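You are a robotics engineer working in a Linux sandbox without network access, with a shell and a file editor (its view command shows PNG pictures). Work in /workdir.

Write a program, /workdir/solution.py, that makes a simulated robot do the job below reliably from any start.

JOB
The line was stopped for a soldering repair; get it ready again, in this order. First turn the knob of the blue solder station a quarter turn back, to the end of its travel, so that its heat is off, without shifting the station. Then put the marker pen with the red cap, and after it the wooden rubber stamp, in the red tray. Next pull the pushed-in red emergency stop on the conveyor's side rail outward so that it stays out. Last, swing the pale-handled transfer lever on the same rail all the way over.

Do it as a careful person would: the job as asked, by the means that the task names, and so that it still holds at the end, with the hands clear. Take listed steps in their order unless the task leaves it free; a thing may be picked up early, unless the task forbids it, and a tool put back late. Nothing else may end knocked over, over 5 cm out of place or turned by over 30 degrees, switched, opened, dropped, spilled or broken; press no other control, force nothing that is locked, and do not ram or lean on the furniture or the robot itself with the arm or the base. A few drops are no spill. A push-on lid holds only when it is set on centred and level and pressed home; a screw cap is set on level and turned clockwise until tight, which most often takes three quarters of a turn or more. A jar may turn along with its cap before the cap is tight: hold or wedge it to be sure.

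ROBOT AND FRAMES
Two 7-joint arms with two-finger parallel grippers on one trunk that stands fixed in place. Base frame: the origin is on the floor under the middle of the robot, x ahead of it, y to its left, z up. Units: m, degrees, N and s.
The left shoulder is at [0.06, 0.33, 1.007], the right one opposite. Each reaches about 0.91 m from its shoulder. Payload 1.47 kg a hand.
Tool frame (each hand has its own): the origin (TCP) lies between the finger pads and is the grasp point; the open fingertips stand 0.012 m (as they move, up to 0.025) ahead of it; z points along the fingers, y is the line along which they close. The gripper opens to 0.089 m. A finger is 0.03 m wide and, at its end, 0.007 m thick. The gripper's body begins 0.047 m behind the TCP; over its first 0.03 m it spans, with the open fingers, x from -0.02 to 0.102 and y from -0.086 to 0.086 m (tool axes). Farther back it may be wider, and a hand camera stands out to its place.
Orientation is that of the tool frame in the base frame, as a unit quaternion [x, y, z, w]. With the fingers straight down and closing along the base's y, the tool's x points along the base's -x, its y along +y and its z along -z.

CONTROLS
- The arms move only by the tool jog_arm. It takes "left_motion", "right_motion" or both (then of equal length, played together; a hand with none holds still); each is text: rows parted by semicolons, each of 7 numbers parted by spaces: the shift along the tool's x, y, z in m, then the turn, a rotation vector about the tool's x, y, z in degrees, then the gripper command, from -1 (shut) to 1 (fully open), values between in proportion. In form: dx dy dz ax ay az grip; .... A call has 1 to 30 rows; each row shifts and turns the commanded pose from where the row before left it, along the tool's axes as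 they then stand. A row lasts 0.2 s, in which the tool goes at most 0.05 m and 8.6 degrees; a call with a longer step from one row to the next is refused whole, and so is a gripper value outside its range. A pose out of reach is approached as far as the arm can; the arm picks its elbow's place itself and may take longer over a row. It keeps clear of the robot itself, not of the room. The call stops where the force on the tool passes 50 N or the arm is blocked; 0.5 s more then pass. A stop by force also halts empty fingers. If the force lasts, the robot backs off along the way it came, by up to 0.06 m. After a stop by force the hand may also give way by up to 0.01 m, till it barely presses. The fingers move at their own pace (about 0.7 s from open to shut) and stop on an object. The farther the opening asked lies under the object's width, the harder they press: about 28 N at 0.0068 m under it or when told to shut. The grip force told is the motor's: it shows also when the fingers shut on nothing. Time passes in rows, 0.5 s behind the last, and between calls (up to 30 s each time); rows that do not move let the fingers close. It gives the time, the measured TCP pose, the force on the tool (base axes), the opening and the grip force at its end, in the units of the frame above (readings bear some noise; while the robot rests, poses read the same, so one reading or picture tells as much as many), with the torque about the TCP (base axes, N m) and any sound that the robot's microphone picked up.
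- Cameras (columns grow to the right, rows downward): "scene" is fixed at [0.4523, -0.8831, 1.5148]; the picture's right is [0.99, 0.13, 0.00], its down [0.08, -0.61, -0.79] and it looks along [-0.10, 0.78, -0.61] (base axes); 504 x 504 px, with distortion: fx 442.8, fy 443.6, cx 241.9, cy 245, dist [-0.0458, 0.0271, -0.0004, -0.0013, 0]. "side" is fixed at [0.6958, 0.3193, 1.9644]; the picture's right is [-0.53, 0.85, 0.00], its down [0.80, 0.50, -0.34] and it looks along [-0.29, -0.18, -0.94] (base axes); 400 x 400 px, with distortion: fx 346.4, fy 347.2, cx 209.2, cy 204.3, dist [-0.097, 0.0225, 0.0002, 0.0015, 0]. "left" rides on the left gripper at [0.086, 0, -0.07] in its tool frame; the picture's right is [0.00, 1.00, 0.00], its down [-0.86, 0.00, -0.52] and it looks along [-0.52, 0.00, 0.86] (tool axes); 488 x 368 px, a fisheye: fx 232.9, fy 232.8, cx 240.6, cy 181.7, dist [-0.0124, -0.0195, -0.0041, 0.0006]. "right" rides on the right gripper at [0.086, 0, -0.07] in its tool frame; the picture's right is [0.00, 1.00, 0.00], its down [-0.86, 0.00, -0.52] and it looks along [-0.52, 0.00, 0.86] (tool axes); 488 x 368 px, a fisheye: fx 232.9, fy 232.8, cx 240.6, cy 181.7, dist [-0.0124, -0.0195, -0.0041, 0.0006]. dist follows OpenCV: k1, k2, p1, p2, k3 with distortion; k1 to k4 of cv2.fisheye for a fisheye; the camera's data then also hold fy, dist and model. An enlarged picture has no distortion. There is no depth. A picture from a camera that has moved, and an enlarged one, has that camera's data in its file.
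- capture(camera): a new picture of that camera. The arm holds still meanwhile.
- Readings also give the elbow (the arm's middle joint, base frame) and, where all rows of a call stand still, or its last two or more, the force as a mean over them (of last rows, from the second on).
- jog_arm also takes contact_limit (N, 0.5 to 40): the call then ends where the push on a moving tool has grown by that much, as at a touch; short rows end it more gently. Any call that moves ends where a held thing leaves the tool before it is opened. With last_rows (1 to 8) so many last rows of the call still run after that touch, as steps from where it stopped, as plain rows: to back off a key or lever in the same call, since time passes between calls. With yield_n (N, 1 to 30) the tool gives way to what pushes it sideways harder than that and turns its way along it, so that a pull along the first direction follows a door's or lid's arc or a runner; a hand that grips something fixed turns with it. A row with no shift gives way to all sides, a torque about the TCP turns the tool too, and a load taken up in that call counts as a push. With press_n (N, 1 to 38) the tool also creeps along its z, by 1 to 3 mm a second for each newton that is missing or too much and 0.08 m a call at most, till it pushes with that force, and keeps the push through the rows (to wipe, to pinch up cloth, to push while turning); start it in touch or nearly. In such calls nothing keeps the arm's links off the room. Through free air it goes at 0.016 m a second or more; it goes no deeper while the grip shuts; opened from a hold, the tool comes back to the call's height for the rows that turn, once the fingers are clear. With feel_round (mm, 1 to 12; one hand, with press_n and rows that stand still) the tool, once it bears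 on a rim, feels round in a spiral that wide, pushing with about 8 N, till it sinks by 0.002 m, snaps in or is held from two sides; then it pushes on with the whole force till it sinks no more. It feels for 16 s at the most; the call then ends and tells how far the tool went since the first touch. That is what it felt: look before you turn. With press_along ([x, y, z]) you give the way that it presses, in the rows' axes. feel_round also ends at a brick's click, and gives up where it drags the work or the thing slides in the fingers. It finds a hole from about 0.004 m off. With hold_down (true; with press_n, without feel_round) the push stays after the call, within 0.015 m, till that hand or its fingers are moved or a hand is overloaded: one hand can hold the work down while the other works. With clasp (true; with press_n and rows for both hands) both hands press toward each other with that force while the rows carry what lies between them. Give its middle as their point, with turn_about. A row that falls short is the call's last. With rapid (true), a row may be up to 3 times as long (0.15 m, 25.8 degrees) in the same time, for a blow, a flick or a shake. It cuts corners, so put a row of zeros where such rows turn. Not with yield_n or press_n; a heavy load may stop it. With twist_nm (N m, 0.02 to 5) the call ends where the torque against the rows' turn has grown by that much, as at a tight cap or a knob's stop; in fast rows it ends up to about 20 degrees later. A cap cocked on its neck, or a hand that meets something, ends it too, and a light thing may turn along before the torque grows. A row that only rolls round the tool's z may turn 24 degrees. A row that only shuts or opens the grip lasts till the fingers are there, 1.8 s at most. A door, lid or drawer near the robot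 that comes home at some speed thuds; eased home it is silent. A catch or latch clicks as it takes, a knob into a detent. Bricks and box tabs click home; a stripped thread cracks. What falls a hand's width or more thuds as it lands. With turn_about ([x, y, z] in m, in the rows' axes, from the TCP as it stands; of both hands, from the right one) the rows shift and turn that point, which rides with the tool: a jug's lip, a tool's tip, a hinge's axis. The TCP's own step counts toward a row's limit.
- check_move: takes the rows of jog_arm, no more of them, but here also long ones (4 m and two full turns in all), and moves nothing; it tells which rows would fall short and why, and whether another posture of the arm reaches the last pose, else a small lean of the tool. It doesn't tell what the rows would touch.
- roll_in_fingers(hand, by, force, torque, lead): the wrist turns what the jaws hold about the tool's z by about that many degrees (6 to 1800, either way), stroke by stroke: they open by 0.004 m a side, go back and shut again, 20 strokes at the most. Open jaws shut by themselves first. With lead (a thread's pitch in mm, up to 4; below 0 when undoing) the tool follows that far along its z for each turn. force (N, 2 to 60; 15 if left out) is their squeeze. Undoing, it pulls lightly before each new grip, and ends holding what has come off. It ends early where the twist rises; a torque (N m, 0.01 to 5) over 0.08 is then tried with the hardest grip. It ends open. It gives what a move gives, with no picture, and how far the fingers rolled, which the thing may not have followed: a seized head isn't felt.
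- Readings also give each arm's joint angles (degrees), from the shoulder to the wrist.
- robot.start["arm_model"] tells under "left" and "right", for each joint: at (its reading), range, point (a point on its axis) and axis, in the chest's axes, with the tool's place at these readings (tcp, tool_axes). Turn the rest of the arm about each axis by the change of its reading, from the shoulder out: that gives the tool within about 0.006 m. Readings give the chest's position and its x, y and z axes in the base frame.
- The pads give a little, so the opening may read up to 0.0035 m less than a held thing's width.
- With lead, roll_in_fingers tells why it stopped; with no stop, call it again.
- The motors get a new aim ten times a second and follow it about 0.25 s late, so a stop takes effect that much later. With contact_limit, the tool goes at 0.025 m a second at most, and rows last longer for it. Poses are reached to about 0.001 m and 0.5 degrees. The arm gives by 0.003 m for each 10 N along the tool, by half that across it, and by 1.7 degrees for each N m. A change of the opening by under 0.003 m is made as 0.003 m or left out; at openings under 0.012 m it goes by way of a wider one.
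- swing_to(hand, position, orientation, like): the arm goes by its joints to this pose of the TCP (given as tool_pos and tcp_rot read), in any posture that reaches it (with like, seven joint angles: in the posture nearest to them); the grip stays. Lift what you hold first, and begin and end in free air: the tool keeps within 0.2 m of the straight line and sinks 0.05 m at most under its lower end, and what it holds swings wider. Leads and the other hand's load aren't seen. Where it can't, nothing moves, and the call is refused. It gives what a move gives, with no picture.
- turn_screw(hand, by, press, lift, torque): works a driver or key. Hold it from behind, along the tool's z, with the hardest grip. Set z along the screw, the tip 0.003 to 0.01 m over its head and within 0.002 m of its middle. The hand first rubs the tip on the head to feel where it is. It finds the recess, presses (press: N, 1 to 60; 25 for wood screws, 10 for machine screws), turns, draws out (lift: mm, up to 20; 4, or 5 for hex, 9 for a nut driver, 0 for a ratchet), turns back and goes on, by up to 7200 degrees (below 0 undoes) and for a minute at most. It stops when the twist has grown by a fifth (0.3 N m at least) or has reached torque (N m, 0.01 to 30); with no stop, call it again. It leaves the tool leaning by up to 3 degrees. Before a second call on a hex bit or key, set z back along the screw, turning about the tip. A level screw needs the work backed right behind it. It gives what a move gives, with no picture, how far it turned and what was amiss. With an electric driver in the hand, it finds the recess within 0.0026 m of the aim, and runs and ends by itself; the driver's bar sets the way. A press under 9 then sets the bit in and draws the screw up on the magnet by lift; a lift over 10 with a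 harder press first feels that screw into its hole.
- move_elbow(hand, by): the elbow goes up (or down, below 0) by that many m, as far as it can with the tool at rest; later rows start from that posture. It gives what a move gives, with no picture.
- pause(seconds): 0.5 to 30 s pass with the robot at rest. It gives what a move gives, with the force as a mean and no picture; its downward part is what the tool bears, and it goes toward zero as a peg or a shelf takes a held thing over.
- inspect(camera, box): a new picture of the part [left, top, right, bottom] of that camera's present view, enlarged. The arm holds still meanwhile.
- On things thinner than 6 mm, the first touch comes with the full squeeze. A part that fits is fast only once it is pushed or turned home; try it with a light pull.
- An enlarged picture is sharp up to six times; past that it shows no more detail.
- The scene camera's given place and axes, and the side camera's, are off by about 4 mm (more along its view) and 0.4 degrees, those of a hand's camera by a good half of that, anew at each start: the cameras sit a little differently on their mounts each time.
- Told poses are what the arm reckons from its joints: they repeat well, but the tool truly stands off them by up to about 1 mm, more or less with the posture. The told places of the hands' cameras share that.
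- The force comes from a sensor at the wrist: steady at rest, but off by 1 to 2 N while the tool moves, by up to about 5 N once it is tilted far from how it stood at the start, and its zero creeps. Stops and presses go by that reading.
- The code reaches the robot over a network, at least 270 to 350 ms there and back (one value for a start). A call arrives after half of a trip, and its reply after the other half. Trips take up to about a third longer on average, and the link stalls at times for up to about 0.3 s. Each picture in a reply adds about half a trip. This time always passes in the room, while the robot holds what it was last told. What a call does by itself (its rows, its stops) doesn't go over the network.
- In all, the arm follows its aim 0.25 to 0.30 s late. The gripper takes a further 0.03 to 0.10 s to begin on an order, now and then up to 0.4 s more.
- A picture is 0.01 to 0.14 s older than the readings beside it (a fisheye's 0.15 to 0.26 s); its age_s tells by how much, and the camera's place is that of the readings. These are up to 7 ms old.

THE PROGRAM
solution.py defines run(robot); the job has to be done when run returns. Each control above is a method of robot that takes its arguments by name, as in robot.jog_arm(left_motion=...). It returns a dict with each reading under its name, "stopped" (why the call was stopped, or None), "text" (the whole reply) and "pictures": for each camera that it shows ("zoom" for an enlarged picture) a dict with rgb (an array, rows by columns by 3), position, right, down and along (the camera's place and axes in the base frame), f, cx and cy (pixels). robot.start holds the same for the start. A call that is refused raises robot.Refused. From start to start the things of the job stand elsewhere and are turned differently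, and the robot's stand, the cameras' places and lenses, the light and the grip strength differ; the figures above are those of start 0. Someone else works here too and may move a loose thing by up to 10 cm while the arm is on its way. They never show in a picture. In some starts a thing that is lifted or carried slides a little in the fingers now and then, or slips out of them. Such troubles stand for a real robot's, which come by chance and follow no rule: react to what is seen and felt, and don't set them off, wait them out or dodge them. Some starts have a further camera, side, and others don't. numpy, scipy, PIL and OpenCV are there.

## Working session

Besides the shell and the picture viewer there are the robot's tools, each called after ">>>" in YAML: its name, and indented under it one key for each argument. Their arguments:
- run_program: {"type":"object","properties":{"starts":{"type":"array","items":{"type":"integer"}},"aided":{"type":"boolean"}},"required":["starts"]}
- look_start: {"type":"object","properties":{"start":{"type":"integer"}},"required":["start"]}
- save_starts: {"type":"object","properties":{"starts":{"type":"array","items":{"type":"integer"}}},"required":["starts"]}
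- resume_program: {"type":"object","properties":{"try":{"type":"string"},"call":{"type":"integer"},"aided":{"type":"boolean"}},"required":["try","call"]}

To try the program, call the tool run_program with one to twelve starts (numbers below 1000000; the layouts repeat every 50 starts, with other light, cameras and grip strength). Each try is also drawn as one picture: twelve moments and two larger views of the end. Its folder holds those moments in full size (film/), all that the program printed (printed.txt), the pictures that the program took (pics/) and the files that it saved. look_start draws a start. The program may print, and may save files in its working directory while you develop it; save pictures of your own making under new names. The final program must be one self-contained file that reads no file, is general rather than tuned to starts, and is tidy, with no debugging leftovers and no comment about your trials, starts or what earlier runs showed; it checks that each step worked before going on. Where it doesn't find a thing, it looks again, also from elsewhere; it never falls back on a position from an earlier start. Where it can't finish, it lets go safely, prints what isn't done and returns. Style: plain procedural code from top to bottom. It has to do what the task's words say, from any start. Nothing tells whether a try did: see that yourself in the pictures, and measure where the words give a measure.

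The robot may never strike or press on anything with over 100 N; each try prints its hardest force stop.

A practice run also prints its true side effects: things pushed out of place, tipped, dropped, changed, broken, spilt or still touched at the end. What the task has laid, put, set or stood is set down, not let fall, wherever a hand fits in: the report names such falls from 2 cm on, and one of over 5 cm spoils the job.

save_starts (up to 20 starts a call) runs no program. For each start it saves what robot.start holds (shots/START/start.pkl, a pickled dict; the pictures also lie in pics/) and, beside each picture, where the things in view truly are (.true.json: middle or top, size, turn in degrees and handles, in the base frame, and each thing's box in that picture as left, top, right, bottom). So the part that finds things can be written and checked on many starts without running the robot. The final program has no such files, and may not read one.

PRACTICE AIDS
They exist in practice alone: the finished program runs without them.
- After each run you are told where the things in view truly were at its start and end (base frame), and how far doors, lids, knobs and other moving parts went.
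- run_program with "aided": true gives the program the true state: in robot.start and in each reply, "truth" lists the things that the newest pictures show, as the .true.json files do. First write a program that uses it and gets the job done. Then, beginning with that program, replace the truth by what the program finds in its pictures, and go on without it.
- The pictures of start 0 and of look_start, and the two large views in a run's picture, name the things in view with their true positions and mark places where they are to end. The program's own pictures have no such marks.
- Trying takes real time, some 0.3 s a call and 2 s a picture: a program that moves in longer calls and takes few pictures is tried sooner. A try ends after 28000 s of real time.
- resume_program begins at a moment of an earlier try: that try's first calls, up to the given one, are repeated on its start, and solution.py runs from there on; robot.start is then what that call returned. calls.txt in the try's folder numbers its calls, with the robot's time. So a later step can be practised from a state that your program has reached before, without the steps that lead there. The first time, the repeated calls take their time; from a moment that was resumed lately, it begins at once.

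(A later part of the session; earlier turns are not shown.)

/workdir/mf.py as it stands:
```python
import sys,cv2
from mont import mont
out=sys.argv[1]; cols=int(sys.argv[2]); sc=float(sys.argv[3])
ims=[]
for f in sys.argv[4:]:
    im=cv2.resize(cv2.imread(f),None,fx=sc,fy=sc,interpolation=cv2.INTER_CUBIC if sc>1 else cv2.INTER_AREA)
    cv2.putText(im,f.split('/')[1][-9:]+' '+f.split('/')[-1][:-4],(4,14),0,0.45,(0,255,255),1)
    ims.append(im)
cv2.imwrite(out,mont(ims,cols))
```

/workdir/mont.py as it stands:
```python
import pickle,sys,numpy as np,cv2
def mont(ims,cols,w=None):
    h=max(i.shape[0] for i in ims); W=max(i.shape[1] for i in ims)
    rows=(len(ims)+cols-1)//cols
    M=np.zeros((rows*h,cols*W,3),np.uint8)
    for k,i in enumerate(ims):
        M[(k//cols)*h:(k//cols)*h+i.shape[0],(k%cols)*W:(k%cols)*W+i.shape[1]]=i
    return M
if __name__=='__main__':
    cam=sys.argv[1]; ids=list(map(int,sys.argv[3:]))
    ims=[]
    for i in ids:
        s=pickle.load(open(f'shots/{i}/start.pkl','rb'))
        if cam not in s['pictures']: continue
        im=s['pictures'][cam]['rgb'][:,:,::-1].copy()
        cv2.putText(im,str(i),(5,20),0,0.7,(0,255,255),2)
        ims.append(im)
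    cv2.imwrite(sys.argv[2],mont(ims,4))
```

View /workdir/v/a.png

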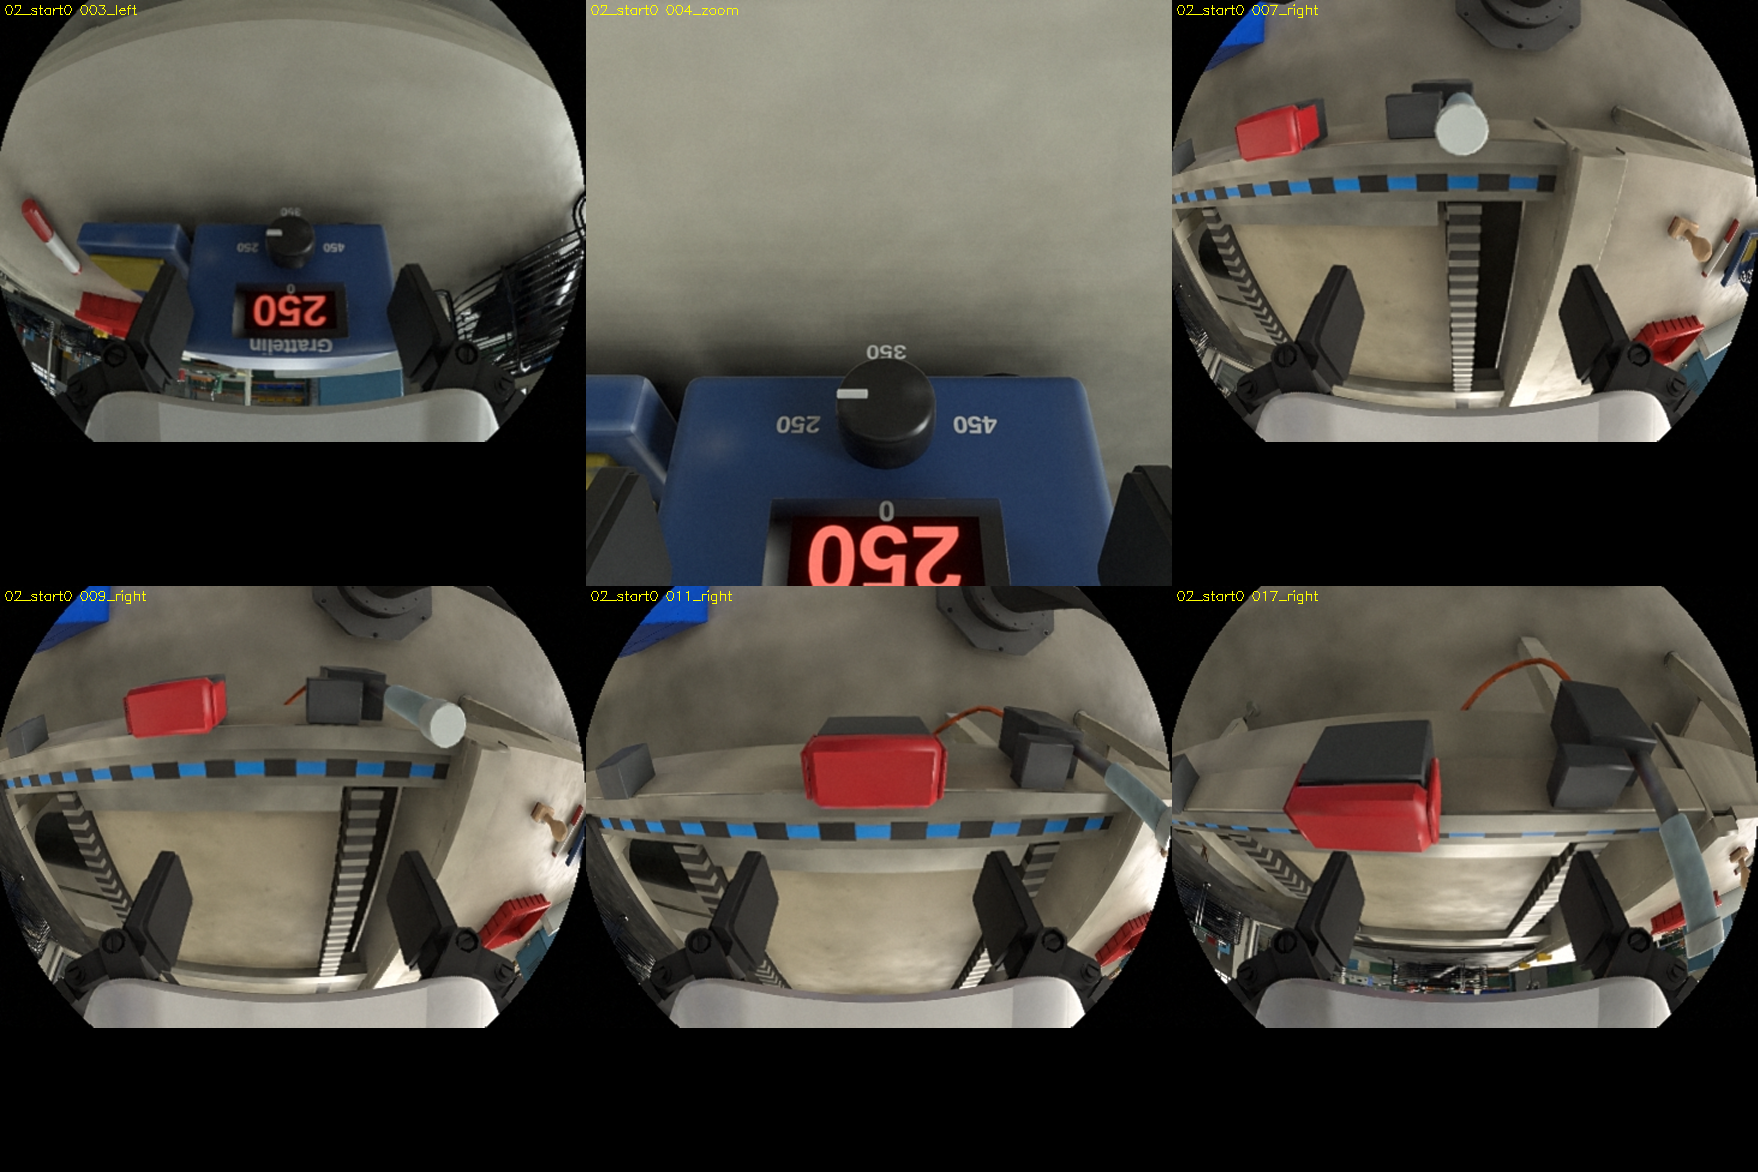

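```bash
cd /workdir && cat > kin.py <<'E'
import numpy as np,pickle
from scipy.spatial.transform import Rotation as Rot
def rot(a,deg):
    a=np.asarray(a,float); a=a/np.linalg.norm(a); t=np.radians(deg)
    K=np.array([[0,-a[2],a[1]],[a[2],0,-a[0]],[-a[1],a[0],0]])
    return np.eye(3)+np.sin(t)*K+(1-np.cos(t))*K@K
def load(i,h):
    s=pickle.load(open(f'shots/{i}/start.pkl','rb')); m=s['arm_model'][h]
    c=np.array(s['chest position'])
    return dict(at=np.array(m['at']),ax=np.array(m['axis']),pt=np.array(m['point'])+c,tcp=np.array(m['tcp'])+c,R=np.array(m['tool_axes']).T,rng=np.array(m['range']))
def fk(m,q):
    R=np.eye(3);t=np.zeros(3);A=[];P=[]
    for i in range(7):
        A.append(R@m['ax'][i]);P.append(R@m['pt'][i]+t)
        Ri=rot(m['ax'][i],q[i]-m['at'][i]); t=R@(m['pt'][i]-Ri@m['pt'][i])+t; R=R@Ri
    return R@m['tcp']+t,R@m['R'],np.array(A),np.array(P)
def ik(m,p,R,q0,it=60,pull=0.1):
    q=np.array(q0,float); q0=q.copy()
    for k in range(it):
        pp,RR,A,P=fk(m,q)
        e=np.r_[p-pp,0.25*Rot.from_matrix(R@RR.T).as_rotvec()]
        if np.linalg.norm(e)<2e-4: break
        J=np.vstack([np.cross(A,pp-P).T,0.25*A.T])
        dq=np.degrees(J.T@np.linalg.solve(J@J.T+1e-4*np.eye(6),e))
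        dq*=min(1,20/np.abs(dq).max())
        q=np.clip(q+dq,m['rng'][:,0]+1,m['rng'][:,1]-1)
    return q,np.linalg.norm(e)
DOWN=np.diag([-1.,1,-1])
if __name__=='__main__':
    np.set_printoptions(precision=3,suppress=True,linewidth=160)
    m=load(0,'left'); r=load(0,'right')
    print(fk(m,[56.0, -71.8, -89.2, 143.4, -87.4, 52.2, -157.9])[:2])
    for mm in (m,r):
        p,R,A,P=fk(mm,np.zeros(7)); print(p,R,A,P,sep='\n')
    for q4 in (-3,0,10,20,30,60,90,120,140,150,160,170,181):
        q=m['at'].copy();q[3]=q4;P=fk(m,q)[3];print(q4,np.linalg.norm(P[5]-P[1]).round(3),end='; ')
    print()
    for i in range(0,20,3):
        s=pickle.load(open(f'shots/{i}/start.pkl','rb'));print(s['left_joint angles'],s['right_joint angles'])
E
python3 kin.py
```

```text
(array([0.459, 0.527, 0.838]), array([[-0.906,  0.003,  0.424],
       [-0.   ,  1.   , -0.007],
       [-0.424, -0.006, -0.906]]))
[-0.041  0.33   1.889]
[[-1. -0.  0.]
 [ 0. -1. -0.]
 [ 0. -0.  1.]]
[[ 0.  0. -1.]
 [ 0.  1.  0.]
 [-0.  0. -1.]
 [ 0.  1.  0.]
 [-0.  0. -1.]
 [ 0.  1.  0.]
 [-0.  0. -1.]]
[[ 0.06   0.33   1.007]
 [ 0.06   0.33   1.007]
 [ 0.06   0.33   1.3  ]
 [ 0.113  0.33   1.3  ]
 [ 0.035  0.33   1.643]
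 [ 0.035  0.33   1.643]
 [-0.041  0.33   1.74 ]]
[-0.041 -0.33   1.889]
[[-1. -0.  0.]
 [ 0. -1.  0.]
 [ 0.  0.  1.]]
[[ 0.  0.  1.]
 [-0.  1.  0.]
 [-0.  0.  1.]
 [ 0.  1. -0.]
 [ 0.  0.  1.]
 [-0.  1. -0.]
 [ 0.  0.  1.]]
[[ 0.06  -0.33   1.007]
 [ 0.06  -0.33   1.007]
 [ 0.06  -0.33   1.3  ]
 [ 0.113 -0.33   1.3  ]
 [ 0.035 -0.33   1.643]
 [ 0.035 -0.33   1.643]
 [-0.041 -0.33   1.74 ]]
-3 0.632; 0 0.636; 10 0.645; 20 0.649; 30 0.648; 60 0.615; 90 0.542; 120 0.431; 140 0.342; 150 0.293; 160 0.242; 170 0.191; 181 0.134; 
[84.3, -36.0, -48.3, 120.1, -26.2, 86.1, -136.0] [55.3, -19.5, -17.0, 114.8, -5.6, 83.8, -140.2]
[55.4, -44.6, -29.5, 121.1, -20.4, 98.8, -149.8] [25.0, 5.7, 13.4, 93.8, -1.3, 80.6, -141.5]
[51.9, -19.0, -14.2, 116.0, -4.6, 82.6, -141.0] [65.4, -28.6, -25.3, 114.2, -11.8, 91.9, -137.7]
[39.8, -14.4, -13.8, 116.3, -3.4, 77.8, -153.0] [80.8, -30.4, -45.8, 115.6, -21.3, 86.8, -139.5]
[59.5, -15.0, -30.6, 117.1, -7.8, 76.0, -148.3] [77.5, -37.2, -45.7, 125.8, -25.9, 82.9, -138.3]
[50.8, -16.9, -12.8, 105.7, -3.7, 90.8, -141.4] [80.5, -31.5, -46.6, 119.6, -22.5, 83.7, -138.9]
[64.6, -42.8, -35.1, 122.4, -23.1, 94.4, -144.6] [6.4, 6.0, 23.7, 93.4, -2.4, 81.1, -149.6]
```

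```bash
cd /workdir && cat > k2.py <<'E'
from kin import *
np.set_printoptions(precision=0,suppress=True,linewidth=160)
m=load(0,'left'); r=load(0,'right')
rng=np.random.default_rng(0)
def sols(m,p,R,n=60):
    out=[]
    for k in range(n):
        q0=np.array([rng.uniform(-120,120),rng.uniform(-90,60),rng.uniform(-120,120),rng.uniform(60,160),rng.uniform(-90,90),rng.uniform(20,120),rng.uniform(-170,170)])
        q,e=ik(m,p,R,q0)
        if e<5e-4: out.append(q)
    return out
def margin(m,q): return np.minimum(q-m['rng'][:,0],m['rng'][:,1]-q).min()
for k in ([0.38,0.478,0.793],[0.38,0.578,0.793],[0.48,0.478,0.793]):
  for tilt in (12,20):
    R=rot([0,1,0],-tilt)@DOWN; p=np.array(k)-R@[0,0,0.015]
    res=[]
    for q in sols(m,p,R):
        qs=[q]
        for a in (25,-25):
            Rr=rot([1,0,0],a)@R; qq,e=ik(m,np.array(k)-Rr@[0,0,0.015],Rr,q); qs.append(qq if e<5e-4 else qq*0+999)
        res.append((min(margin(m,x) for x in qs),qs))
    res.sort(key=lambda x:-x[0])
    print(k,tilt)
    for mg,qs in res[:12:3]: print('  ',round(mg),*qs,(fk(m,qs[0])[3][3]*100))
E
python3 k2.py
```

```text
[0.38, 0.478, 0.793] 12
   20 [ 76.  55. -98. 155.  80.  60.  98.] [ 95.  71. -86. 161.  88.  43. 112.] [ 47.  39. -90. 143.  69.  75.  93.] [ 17.  11. 118.]
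   20 [  79.   41. -100.  156.   73.   47.  101.] [ 94.  57. -86. 161.  82.  30. 114.] [ 46.  21. -86. 145.  58.  60.  99.] [ 15.  16. 123.]
   13 [-65. -12.  44. 160.  37.  21. 125.] [-82. -26.  79. 168.  21.   3. 156.] [-67.   1.  28. 147.  39.  45. 113.] [  8.  29. 130.]
   8 [-129.   92.   96.  154.  -91.   84. -154.] [-117.   79.   98.  162. -105.   91. -136.] [-132.  101.   92.  143.  -73.   83. -167.] [ -8.  59. 100.]
[0.38, 0.478, 0.793] 20
   20 [-88. -24.  69. 161.  77.  29.  93.] [-90. -32.  98. 160. 107.   4.  83.] [-103.   -3.   63.  151.   54.   44.  100.] [ 11.  23. 128.]
   19 [-93. -30.  74. 160.  81.  35.  92.] [-87. -41.  96. 162. 103.  12.  90.] [-113.   -4.   73.  151.   55.   45.   99.] [ 12.  20. 127.]
   17 [-69. -14.  50. 162.  67.  18.  99.] [-65.   9.  70. 164.  77. -34.  97.] [-79.  -2.  39. 151.  52.  43. 101.] [  8.  28. 130.]
   17 [-100.  -47.   79.  160.   88.   51.   90.] [-84. -61.  96. 164. 103.  31.  98.] [-130.  -27.   87.  149.   71.   64.   89.] [ 15.  13. 121.]
[0.38, 0.578, 0.793] 12
   28 [ 49.  55. -91. 143.  80.  64.  85.] [ 69.  68. -85. 153.  96.  42.  88.] [ 20.  46. -79. 128.  67.  83.  86.] [ 26.  18. 118.]
   19 [ 43.   4. -81. 149.  29.  23. 116.] [ 60.  17. -84. 162.  19.  -5. 137.] [  7.  24. -60. 130.  51.  65.  96.] [ 12.  35. 130.]
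   18 [-133.  -81.   84.  143.   92.   88.   83.] [-109.  -96.   93.  154.  105.   68.   93.] [-157.  -70.   90.  126.   81.  105.   81.] [ 29.  15. 106.]
   14 [ 51.  -8. -93. 151.   1.  20. 137.] [ 61.  16. -93. 162. -12.  -5. 161.] [  66.  -27. -115.  134.    2.   46.  132.] [  7.  40. 130.]
[0.38, 0.578, 0.793] 20
   31 [ -53.   17.   -1.  127. -144.  -29.  -84.] [ -18.    2.  -27.  148. -127.    2. -102.] [ -59.   36.   -2.  107. -142.  -56.  -83.] [ 14.  44. 127.]
   26 [ 50.  43. -91. 148.  84.  54.  77.] [ 68.  54. -84. 155. 110.  32.  70.] [ 18.  35. -75. 133.  68.  75.  83.] [ 23.  21. 122.]
   21 [-118.   -2.   80.  152.   50.   19.   96.] [-78.  10.  59. 160.  58. -27.  93.] [-118.   24.   66.  139.   15.   39.  119.] [ 11.  35. 130.]
   18 [-42.  -1.   4. 152.  46.  17.  99.] [-32.   4.  11. 163.  43. -22. 109.] [-49.  10.  -3. 136.  43.  50.  99.] [ 10.  36. 130.]
[0.48, 0.478, 0.793] 12
   39 [ 63.  59. -88. 137.  82.  63. 106.] [ 79.  74. -83. 142.  84.  46. 117.] [ 39.  48. -79. 127.  77.  81. 101.] [ 22.  13. 116.]
   12 [  73.  -84.  -87.  137.  -90.   78. -149.] [  84.  -70.  -88.  142. -103.   85. -133.] [  69.  -95.  -89.  127.  -73.   75. -163.] [  3.  62. 104.]
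   9 [-107.   74.   90.  137.  -85.   68. -149.] [ -96.   59.   89.  142.  -98.   75. -132.] [-111.   86.   88.  128.  -67.   68. -166.] [  3.  61. 109.]
   9 [  74.  -97.  -83.  137.  -96.   89. -149.] [  85.  -84.  -86.  143. -109.   97. -136.] [  70. -107.  -84.  127.  -80.   86. -161.] [ 3. 62. 98.]
[0.48, 0.478, 0.793] 20
   35 [ 63.  32. -80. 143.  79.  35. 100.] [ 74.  45. -72. 146.  88.  15. 105.] [ 33.  28. -69. 134.  74.  61.  99.] [ 18.  21. 125.]
   32 [ 49.  13. -64. 145.  62.  19. 109.] [ 63.  27. -61. 149.  63.  -3. 120.] [ 26.  21. -60. 134.  69.  55. 101.] [ 16.  29. 129.]
   29 [ 34.   9. -50. 146.  54.  14. 115.] [ 62.  25. -62. 152.  49.  -5. 133.] [ 16.  17. -49. 135.  65.  50. 103.] [ 15.  32. 129.]
   27 [-119.  -27.  102.  143.   76.   31.  101.] [-108.  -40.  110.  146.   85.    9.  105.] [-148.  -26.  114.  134.   72.   59.   99.] [ 17.  23. 126.]
```

```bash
cd /workdir && cat > geo.py <<'E'
import numpy as np,cv2,json,glob,pickle
def loadpic(f):
    d=json.load(open(f[:-4]+'.json')); d={k:(np.array(v) if isinstance(v,list) else v) for k,v in d.items()}
    d['rgb']=cv2.imread(f)[:,:,::-1].copy(); return d
def truth(i):
    T={}
    for f in glob.glob(f'shots/{i}/pics/*.true.json'):
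        for t in json.load(open(f))['things']: T[t['name']]=t
    return T
def start(i): return pickle.load(open(f'shots/{i}/start.pkl','rb'))
def project(c,P):
    A=np.array([c['right'],c['down'],c['along']]); v=(np.asarray(P,float)-c['position'])@A.T
    x,y,z=v[...,0],v[...,1],v[...,2]
    if c.get('model')=='fisheye':
        r=np.hypot(x,y)+1e-12; t=np.arctan2(r,z); k=c['dist']; td=t*(1+k[0]*t**2+k[1]*t**4+k[2]*t**6+k[3]*t**8); a,b=x/r*td,y/r*td
    else:
        a,b=x/z,y/z
        if 'dist' in c:
            k=c['dist']; r2=a*a+b*b; g=1+k[0]*r2+k[1]*r2*r2+k[4]*r2**3
            a,b=a*g+2*k[2]*a*b+k[3]*(r2+2*a*a),b*g+k[2]*(r2+2*b*b)+2*k[3]*a*b
    return np.stack([c['f']*a+c['cx'],c.get('fy',c['f'])*b+c['cy']],-1)
def ortho(c,o,u,v,nu,nv,res):
    U,V=np.meshgrid((np.arange(nu)-nu/2)*res,(np.arange(nv)-nv/2)*res)
    P=np.array(o)+U[...,None]*np.array(u)+V[...,None]*np.array(v)
    uv=project(c,P).astype(np.float32)
    im=cv2.remap(c['rgb'],uv[...,0],uv[...,1],cv2.INTER_CUBIC)[:,:,::-1].copy()
    step=int(round(0.01/res))
    for i in range(nu//2%step,nu,step):
        for j in range(nv//2%step,nv,step): cv2.circle(im,(i,j),2 if (i==nu//2 and j==nv//2) else 1,(0,255,0) if (i==nu//2 or j==nv//2) else (255,255,0),-1)
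    return im
E
cat > explore2.py <<'E'
import numpy as np
from scipy.spatial.transform import Rotation as Rot
def pose(r,h): return np.array(r[h+'_tool_pos']), Rot.from_quat(r[h+'_tcp_rot'])
DOWN=Rot.from_matrix(np.diag([-1.,1,-1]))
def E(a,d): return Rot.from_euler(a,d,degrees=True)
def rows(p0,R0,p1,R1,g,step=0.04,ang=8):
    n=int(max(1,np.ceil(np.linalg.norm(p1-p0)/step),np.ceil(np.degrees((R0.inv()*R1).magnitude())/ang)))
    rv=(R0.inv()*R1).as_rotvec()/n; out=[]; R=R0
    for i in range(n):
        d=R.inv().apply((p1-p0)/n); out.append(' '.join('%.5f'%v for v in [*d,*np.degrees(rv),g])); R=R*Rot.from_rotvec(rv)
    return out
def run(robot):
    S={'r':robot.start}
    T={t['name']:t for t in robot.start['truth']}
    def go(h,p,R,g=1):
        p0,R0=pose(S['r'],h)
        r=robot.jog_arm(**{h+'_motion':';'.join(rows(p0,R0,np.array(p),R,g))})
        S['r']=r
        p1,R1=pose(r,h)
        print(h,'err',np.round(p1-p,4),np.degrees((R1.inv()*R).magnitude()).round(2),r['stopped'],r['time_s'],r[h+'_joint angles'])
        return r
    def swing(h,p,R,like=None):
        kw={} if like is None else {'like':like}
        r=robot.swing_to(hand=h,position=[float(v) for v in p],orientation=[float(v) for v in R.as_quat()],**kw); S['r']=r
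        p1,R1=pose(r,h)
        print(h,'swing err',np.round(p1-p,4),np.degrees((R1.inv()*R).magnitude()).round(2),r['stopped'],r['time_s'],r[h+'_joint angles'])
    def see(h,target,R,dist,half=70,off=0):
        along=R.apply([-0.52,0,0.854])
        cam=np.array(target)-dist*along
        go(h,cam-R.apply([0.086,0,-0.07]),R)
        robot.inspect(camera=h,box=[241-half,182-half,241+half,182+half])
    st=np.array(T['rubber stamp']['centre']); mk=np.array(T['marker pen']['centre']); tr=np.array(T['red reject tray']['top'])
    see('left',st,E('y',-20)*DOWN,0.26,45)
    see('left',st,E('y',25)*DOWN,0.26,45)
    see('left',mk,E('y',25)*DOWN,0.24,75)
    go('left',[0.6,0.25,1.0],DOWN)
    see('left',tr,E('y',0)*DOWN,0.33,90)
    go('left',[0.65,0.25,1.0],DOWN)
    swing('left',[0.7,0.26,0.98],E('y',-30)*E('z',180)*DOWN,[0,20,0,80,0,60,0])
    see('left',tr,E('y',-31)*E('z',180)*DOWN,0.30,95)
    robot.capture(camera='left')
    swing('left',[0.45,0.40,1.02],DOWN*E('z',0),[40,-20,-15,115,0,80,-150])
    see('left',[0.54,0.49,0.8],E('y',20)*DOWN,0.33,100)
    e=np.array(T['emergency stop']['centre'])
    l=np.array(T['transfer lever']['centre'])
    R=E('z',90)*DOWN
    swing('right',[e[0],e[1]+0.05,1.0],R,[0,-20,0,120,0,80,90])
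    see('right',e,R,0.25,70)
    see('right',l+[0,0,-0.02],R,0.28,90)
    see('right',e,E('x',-31)*R,0.22,80)
    go('right',[e[0],e[1]+0.05,1.0],R)
    swing('right',[e[0],e[1]+0.05,1.0],E('z',-90)*DOWN,[0,-20,0,120,0,80,-90])
    see('right',e,E('z',-90)*DOWN,0.25,70)
    go('right',[e[0]+0.1,e[1]+0.1,1.05],E('z',-90)*DOWN)
    swing('right',[e[0]+0.15,e[1]+0.1,1.0],E('z',180)*DOWN,[0,-20,0,120,0,80,0])
    see('right',e,E('y',20)*E('z',180)*DOWN,0.25,70)
    see('right',l+[0,0,-0.03],E('y',20)*E('z',180)*DOWN,0.30,90)
    robot.inspect(camera='scene',box=[180,270,320,480])
E
cp explore2.py solution.py
```

```text
(no output)
```

>>> run_program:
  starts: [0]
  aided: true

```text
start 0: the program ran to its end; ended at 60 s after 35 calls; force stops 0; side effects: transfer valve lever was not taken as far as it goes; picture: runs/003_start0/film.png
truly, at the start (base frame, m): solder station heat knob middle [0.48, 0.528, 0.793], turned to 90.0 degrees (shut 0.0, open 270.0); marker pen middle [0.534, 0.295, 0.774], turned 163.0 degrees; red reject tray top [0.807, 0.266, 0.769], turned 82.0 degrees; rubber stamp middle [0.484, 0.13, 0.803], turned 78.0 degrees; emergency stop middle [0.35, -0.43, 0.774], slid to 0.012 (shut 0.0, open 0.012); transfer lever middle [0.338, -0.21, 0.822], turned to 0.0 degrees (shut 0.0, open 50.0); solder station middle [0.562, 0.48, 0.833], turned -90.0 degrees
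truly, at the end (base frame, m): marker pen middle [0.534, 0.295, 0.774], turned 163.0 degrees; red reject tray top [0.807, 0.266, 0.769], turned 82.0 degrees; rubber stamp middle [0.484, 0.13, 0.803], turned 78.0 degrees; emergency stop middle [0.35, -0.43, 0.774], slid to 0.012 (shut 0.0, open 0.012); transfer lever middle [0.338, -0.21, 0.822], turned to 0.0 degrees (shut 0.0, open 50.0); solder station middle [0.562, 0.48, 0.833], turned -90.0 degrees; small axial fan middle [0.62, 0.87, 0.843], turned 110.0 degrees; red reject tray middle [0.807, 0.266, 0.79], turned 82.0 degrees; fan impeller middle [0.62, 0.87, 0.811], turned to -0.0 degrees (shut 0.0, open 360.0)
truly, parts that move: solder station heat knob turns from 0 (shut) to 270 (open) degrees: 90 at the start, 90 to 90 on the way, 90 at the end; emergency stop slides from 0 (shut) to 12 (open) mm: 12 at the start, 12 to 12 on the way, 12 at the end; transfer lever turns from 0 (shut) to 50 (open) degrees: 0 at the start, 0 to 0 on the way, 0 at the end; fan impeller turns from 0 (shut) to 360 (open) degrees: -0 at the start, -0 to -0 on the way, -0 at the end
left err [ 0.0005 -0.0002  0.0006] 0.4 None 1.6 [79.8, -32.2, -41.3, 149.9, -46.6, 49.0, -109.8]
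left err [-0.0005 -0.0008  0.    ] 0.31 None 4.4 [56.6, 31.4, -49.1, 84.8, 26.4, 99.5, -175.0]
left err [ 0.0002 -0.001   0.0006] 0.24 None 7.6 [-1.1, 28.9, 5.9, 85.3, -0.8, 90.6, -175.4]
left err [ 0.0005  0.0013 -0.0013] 0.16 None 10.6 [1.4, 14.0, 7.9, 94.3, -1.9, 72.0, -170.4]
left err [-0.0002  0.0004  0.0005] 0.47 None 12.3 [2.2, 43.6, 6.8, 51.9, -5.2, 84.6, -172.4]
left err [-0.0008  0.0003  0.0002] 0.0 None 14.3 [1.1, 24.3, 8.7, 79.6, -3.7, 76.4, -170.1]
left swing err [-0.0002  0.0002 -0.0007] 0.02 None 19.2 [-19.5, 16.8, 28.3, 107.4, -22.1, 29.4, 22.3]
left err [ 0.0008 -0.0002  0.0009] 0.19 None 20.7 [-14.2, 31.1, 24.4, 89.5, -26.7, 33.0, 22.3]
left swing err [-0.0001 -0.0001 -0.0006] 0.16 None 26.8 [41.5, -23.2, -44.2, 124.1, -16.7, 73.6, -175.4]
left err [-0.0003 -0.0001  0.001 ] 0.22 None 29.2 [118.8, -40.7, -107.1, 74.3, -36.6, 111.3, -174.0]
right swing err [-0.0002  0.0003  0.0001] 0.3 None 35.1 [-17.9, -36.8, 6.4, 143.7, 4.2, 73.0, 75.9]
right err [-0.0006 -0.0009  0.0002] 0.34 None 36.7 [-24.0, -25.5, -2.4, 149.9, -1.4, 55.7, 65.0]
right err [-0.0004  0.0011 -0.0008] 0.4 None 39.3 [-9.6, -40.2, 18.7, 149.1, 12.4, 69.9, 90.5]
right err [ 0.     -0.0003 -0.0009] 0.54 None 41.5 [-27.4, -31.0, 35.1, 159.2, -17.6, 50.8, 105.0]
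right err [-0.001   0.0001  0.0003] 0.65 None 43.7 [-19.0, -37.5, 7.4, 144.0, 4.6, 72.8, 75.2]
right swing err [ 0.     -0.0003  0.    ] 0.16 None 47.9 [16.4, -39.4, -20.7, 143.2, -13.6, 74.7, -86.3]
right err [0.     0.0008 0.0001] 0.11 None 49.3 [15.4, -35.1, -24.7, 154.0, -16.3, 59.6, -86.8]
right err [-0.0006 -0.0003  0.0002] 0.36 None 51.9 [23.3, -18.8, -20.1, 121.0, -6.2, 76.7, -84.3]
right swing err [ 0.0002  0.0003 -0.0003] 0.38 None 54.6 [-12.1, -7.0, 11.6, 119.0, 1.6, 67.7, -1.0]
right err [ 0.0002 -0.0003  0.0008] 0.27 None 56.3 [-17.5, 5.9, 5.2, 120.6, -4.8, 73.1, -10.2]
right err [-0.0005  0.     -0.0014] 0.45 None 58.9 [-2.1, 9.1, 17.1, 108.9, 2.2, 82.1, 14.3]
```

```bash
cd /workdir; ls runs/003_start0/pics/*.png; P=runs/003_start0/pics; python3 mf.py v/a.png 4 0.9 $P/*zoom.png
```

```text
runs/003_start0/pics/000_left.png
runs/003_start0/pics/000_right.png
runs/003_start0/pics/000_scene.png
runs/003_start0/pics/000_side.png
runs/003_start0/pics/002_zoom.png
runs/003_start0/pics/004_zoom.png
runs/003_start0/pics/007_zoom.png
runs/003_start0/pics/010_zoom.png
runs/003_start0/pics/016_zoom.png
runs/003_start0/pics/017_left.png
runs/003_start0/pics/021_zoom.png
runs/003_start0/pics/025_zoom.png
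runs/003_start0/pics/027_zoom.png
runs/003_start0/pics/030_zoom.png
runs/003_start0/pics/035_zoom.png
runs/003_start0/pics/040_zoom.png
runs/003_start0/pics/042_zoom.png
runs/003_start0/pics/043_zoom.png
```

View /workdir/v/a.png

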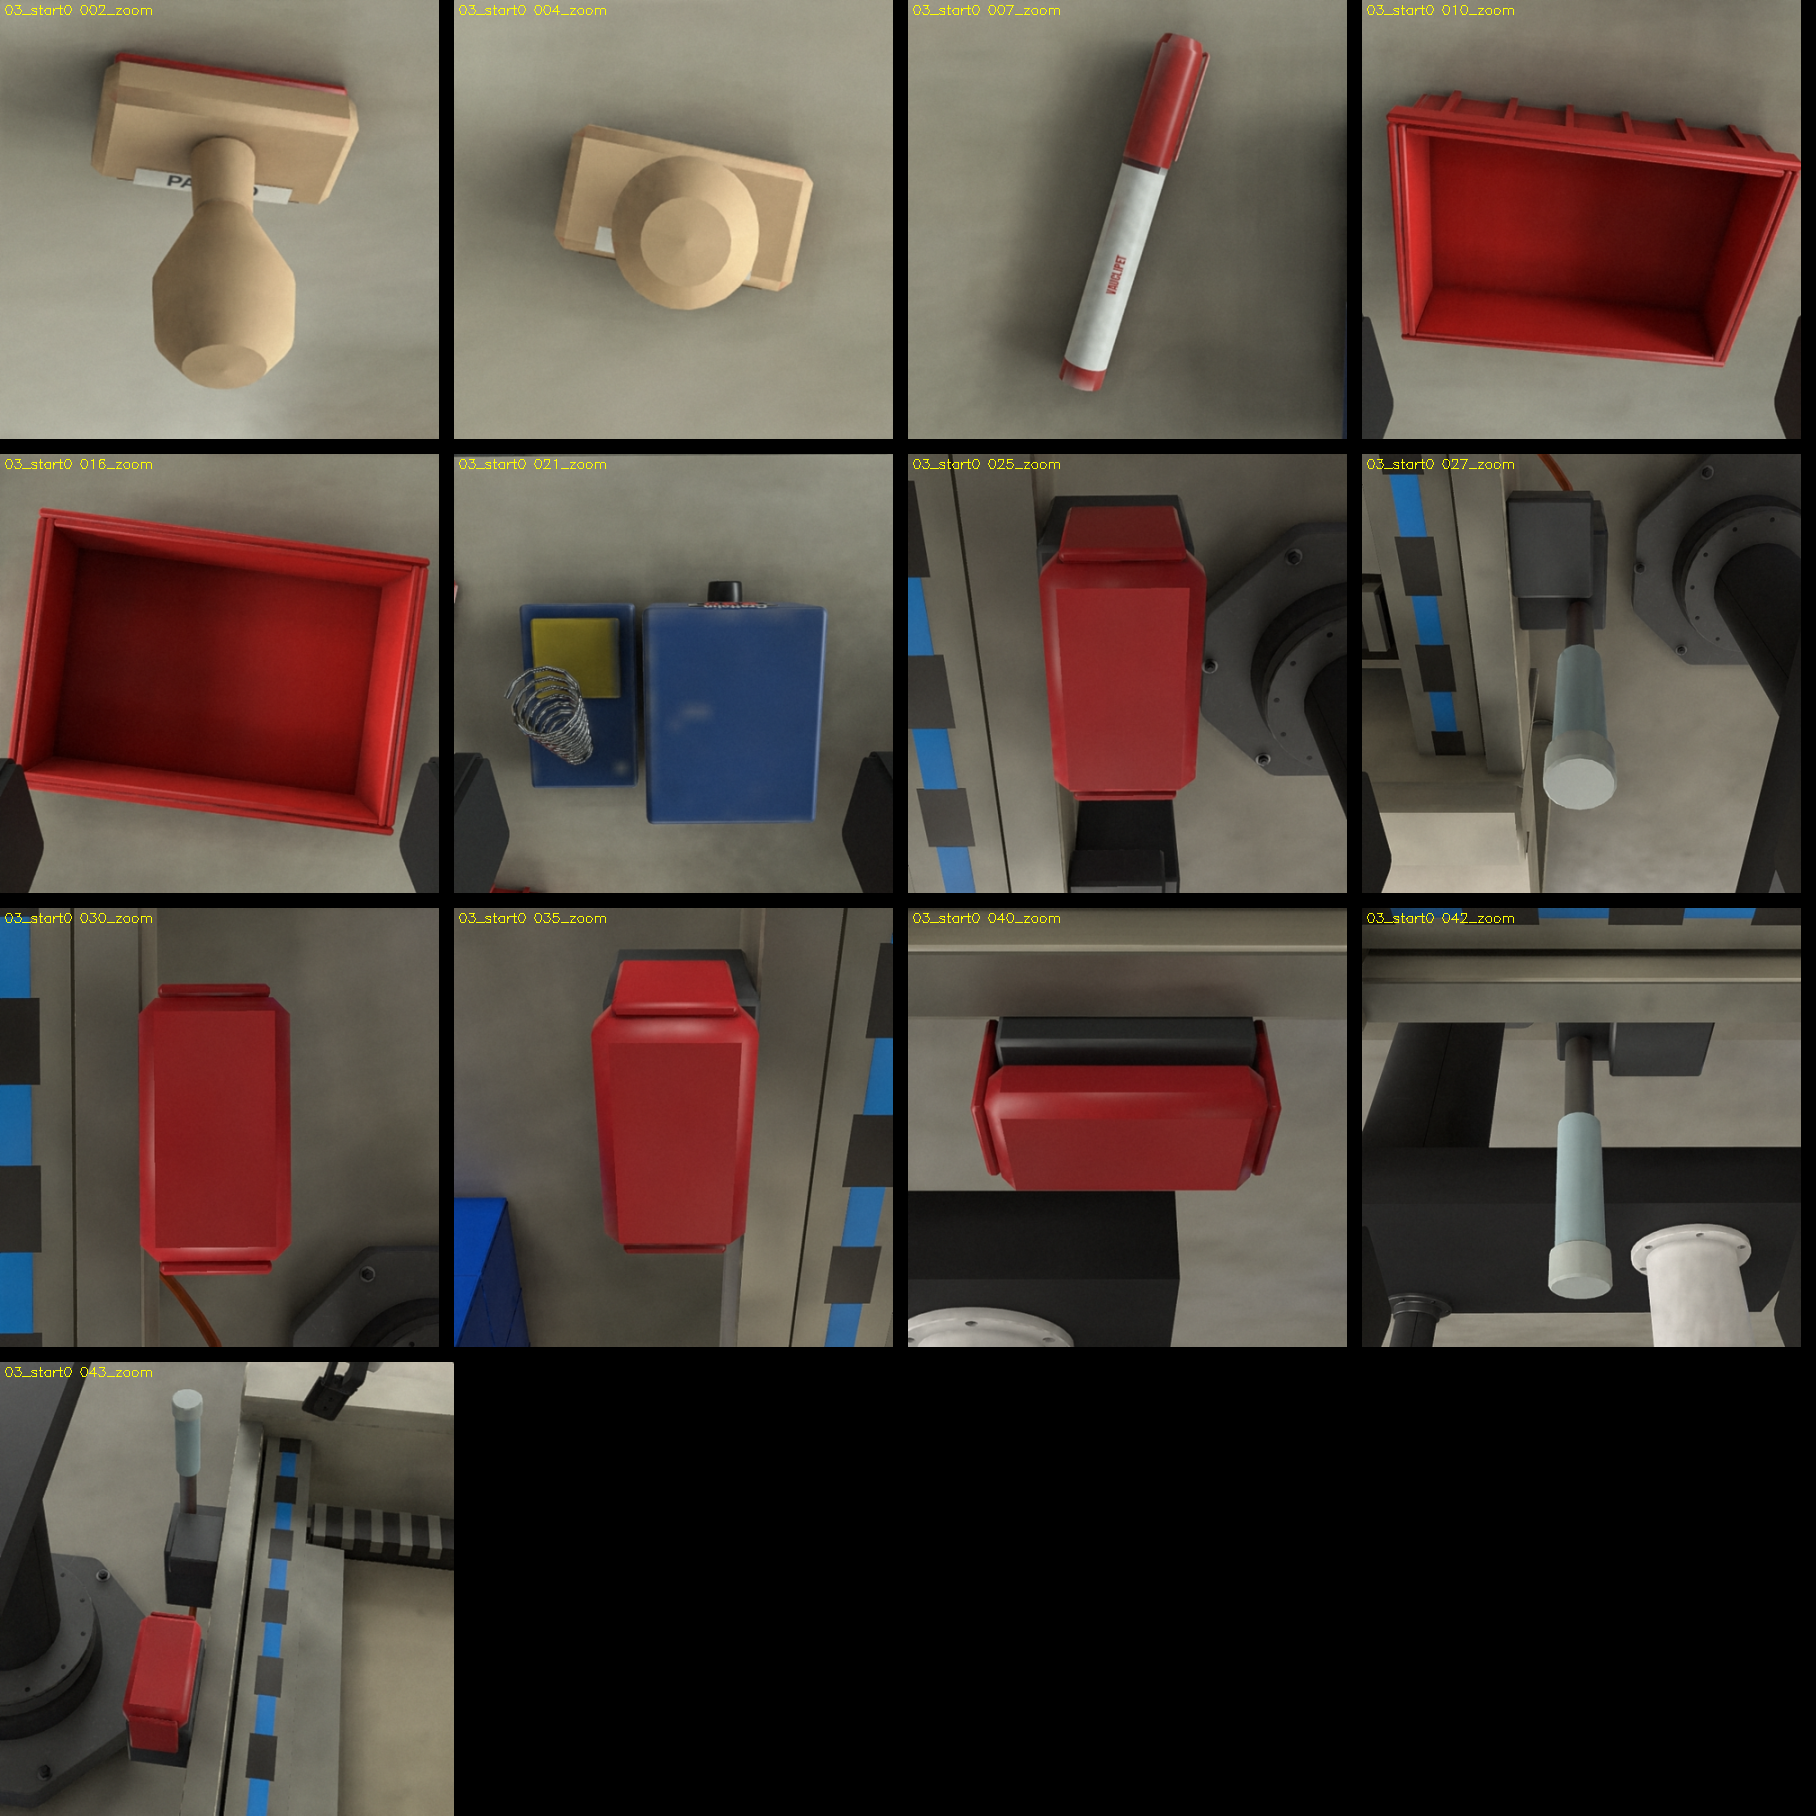

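```bash
cd /workdir && cat > m1.py <<'E'
from geo import *
from mont import mont
P='runs/003_start0/pics/%03d_zoom.png'
L=lambda n:loadpic(P%n)
X,Y,Z=np.eye(3)
def yawv(a): a=np.radians(a); return np.array([np.cos(a),np.sin(a),0]),np.array([-np.sin(a),np.cos(a),0])
ims=[]
ims.append(ortho(L(2),[0.484,0.13,0.805],Y,-Z,480,480,0.00025))
u,v=yawv(82); ims.append(ortho(L(16),[0.807,0.266,0.815],u,v,480,480,0.0005))
ims.append(ortho(L(16),[0.807,0.266,0.769],u,v,480,480,0.0005))
u,v=yawv(163); ims.append(ortho(L(7),[0.534,0.295,0.774],u,v,480,480,0.001/3))
ims.append(ortho(L(30),[0.35,-0.43,0.785],Y,X,480,480,0.00025))
ims.append(ortho(L(40),[0.375,-0.43,0.77],Y,-Z,480,480,0.00025))
ims.append(ortho(L(42),[0.338,-0.21,0.79],Y,-Z,480,480,0.0005))
ims.append(ortho(L(21),[0.562,0.48,0.85],Y,X,480,480,0.0005))
ims.append(ortho(loadpic('runs/002_start0/pics/003_left.png'),[0.489,0.528,0.813],-Y,-Z,480,480,0.00025))
cv2.imwrite('v/a.png',mont(ims,3))
E
python3 m1.py
```

```text
(no output)
```

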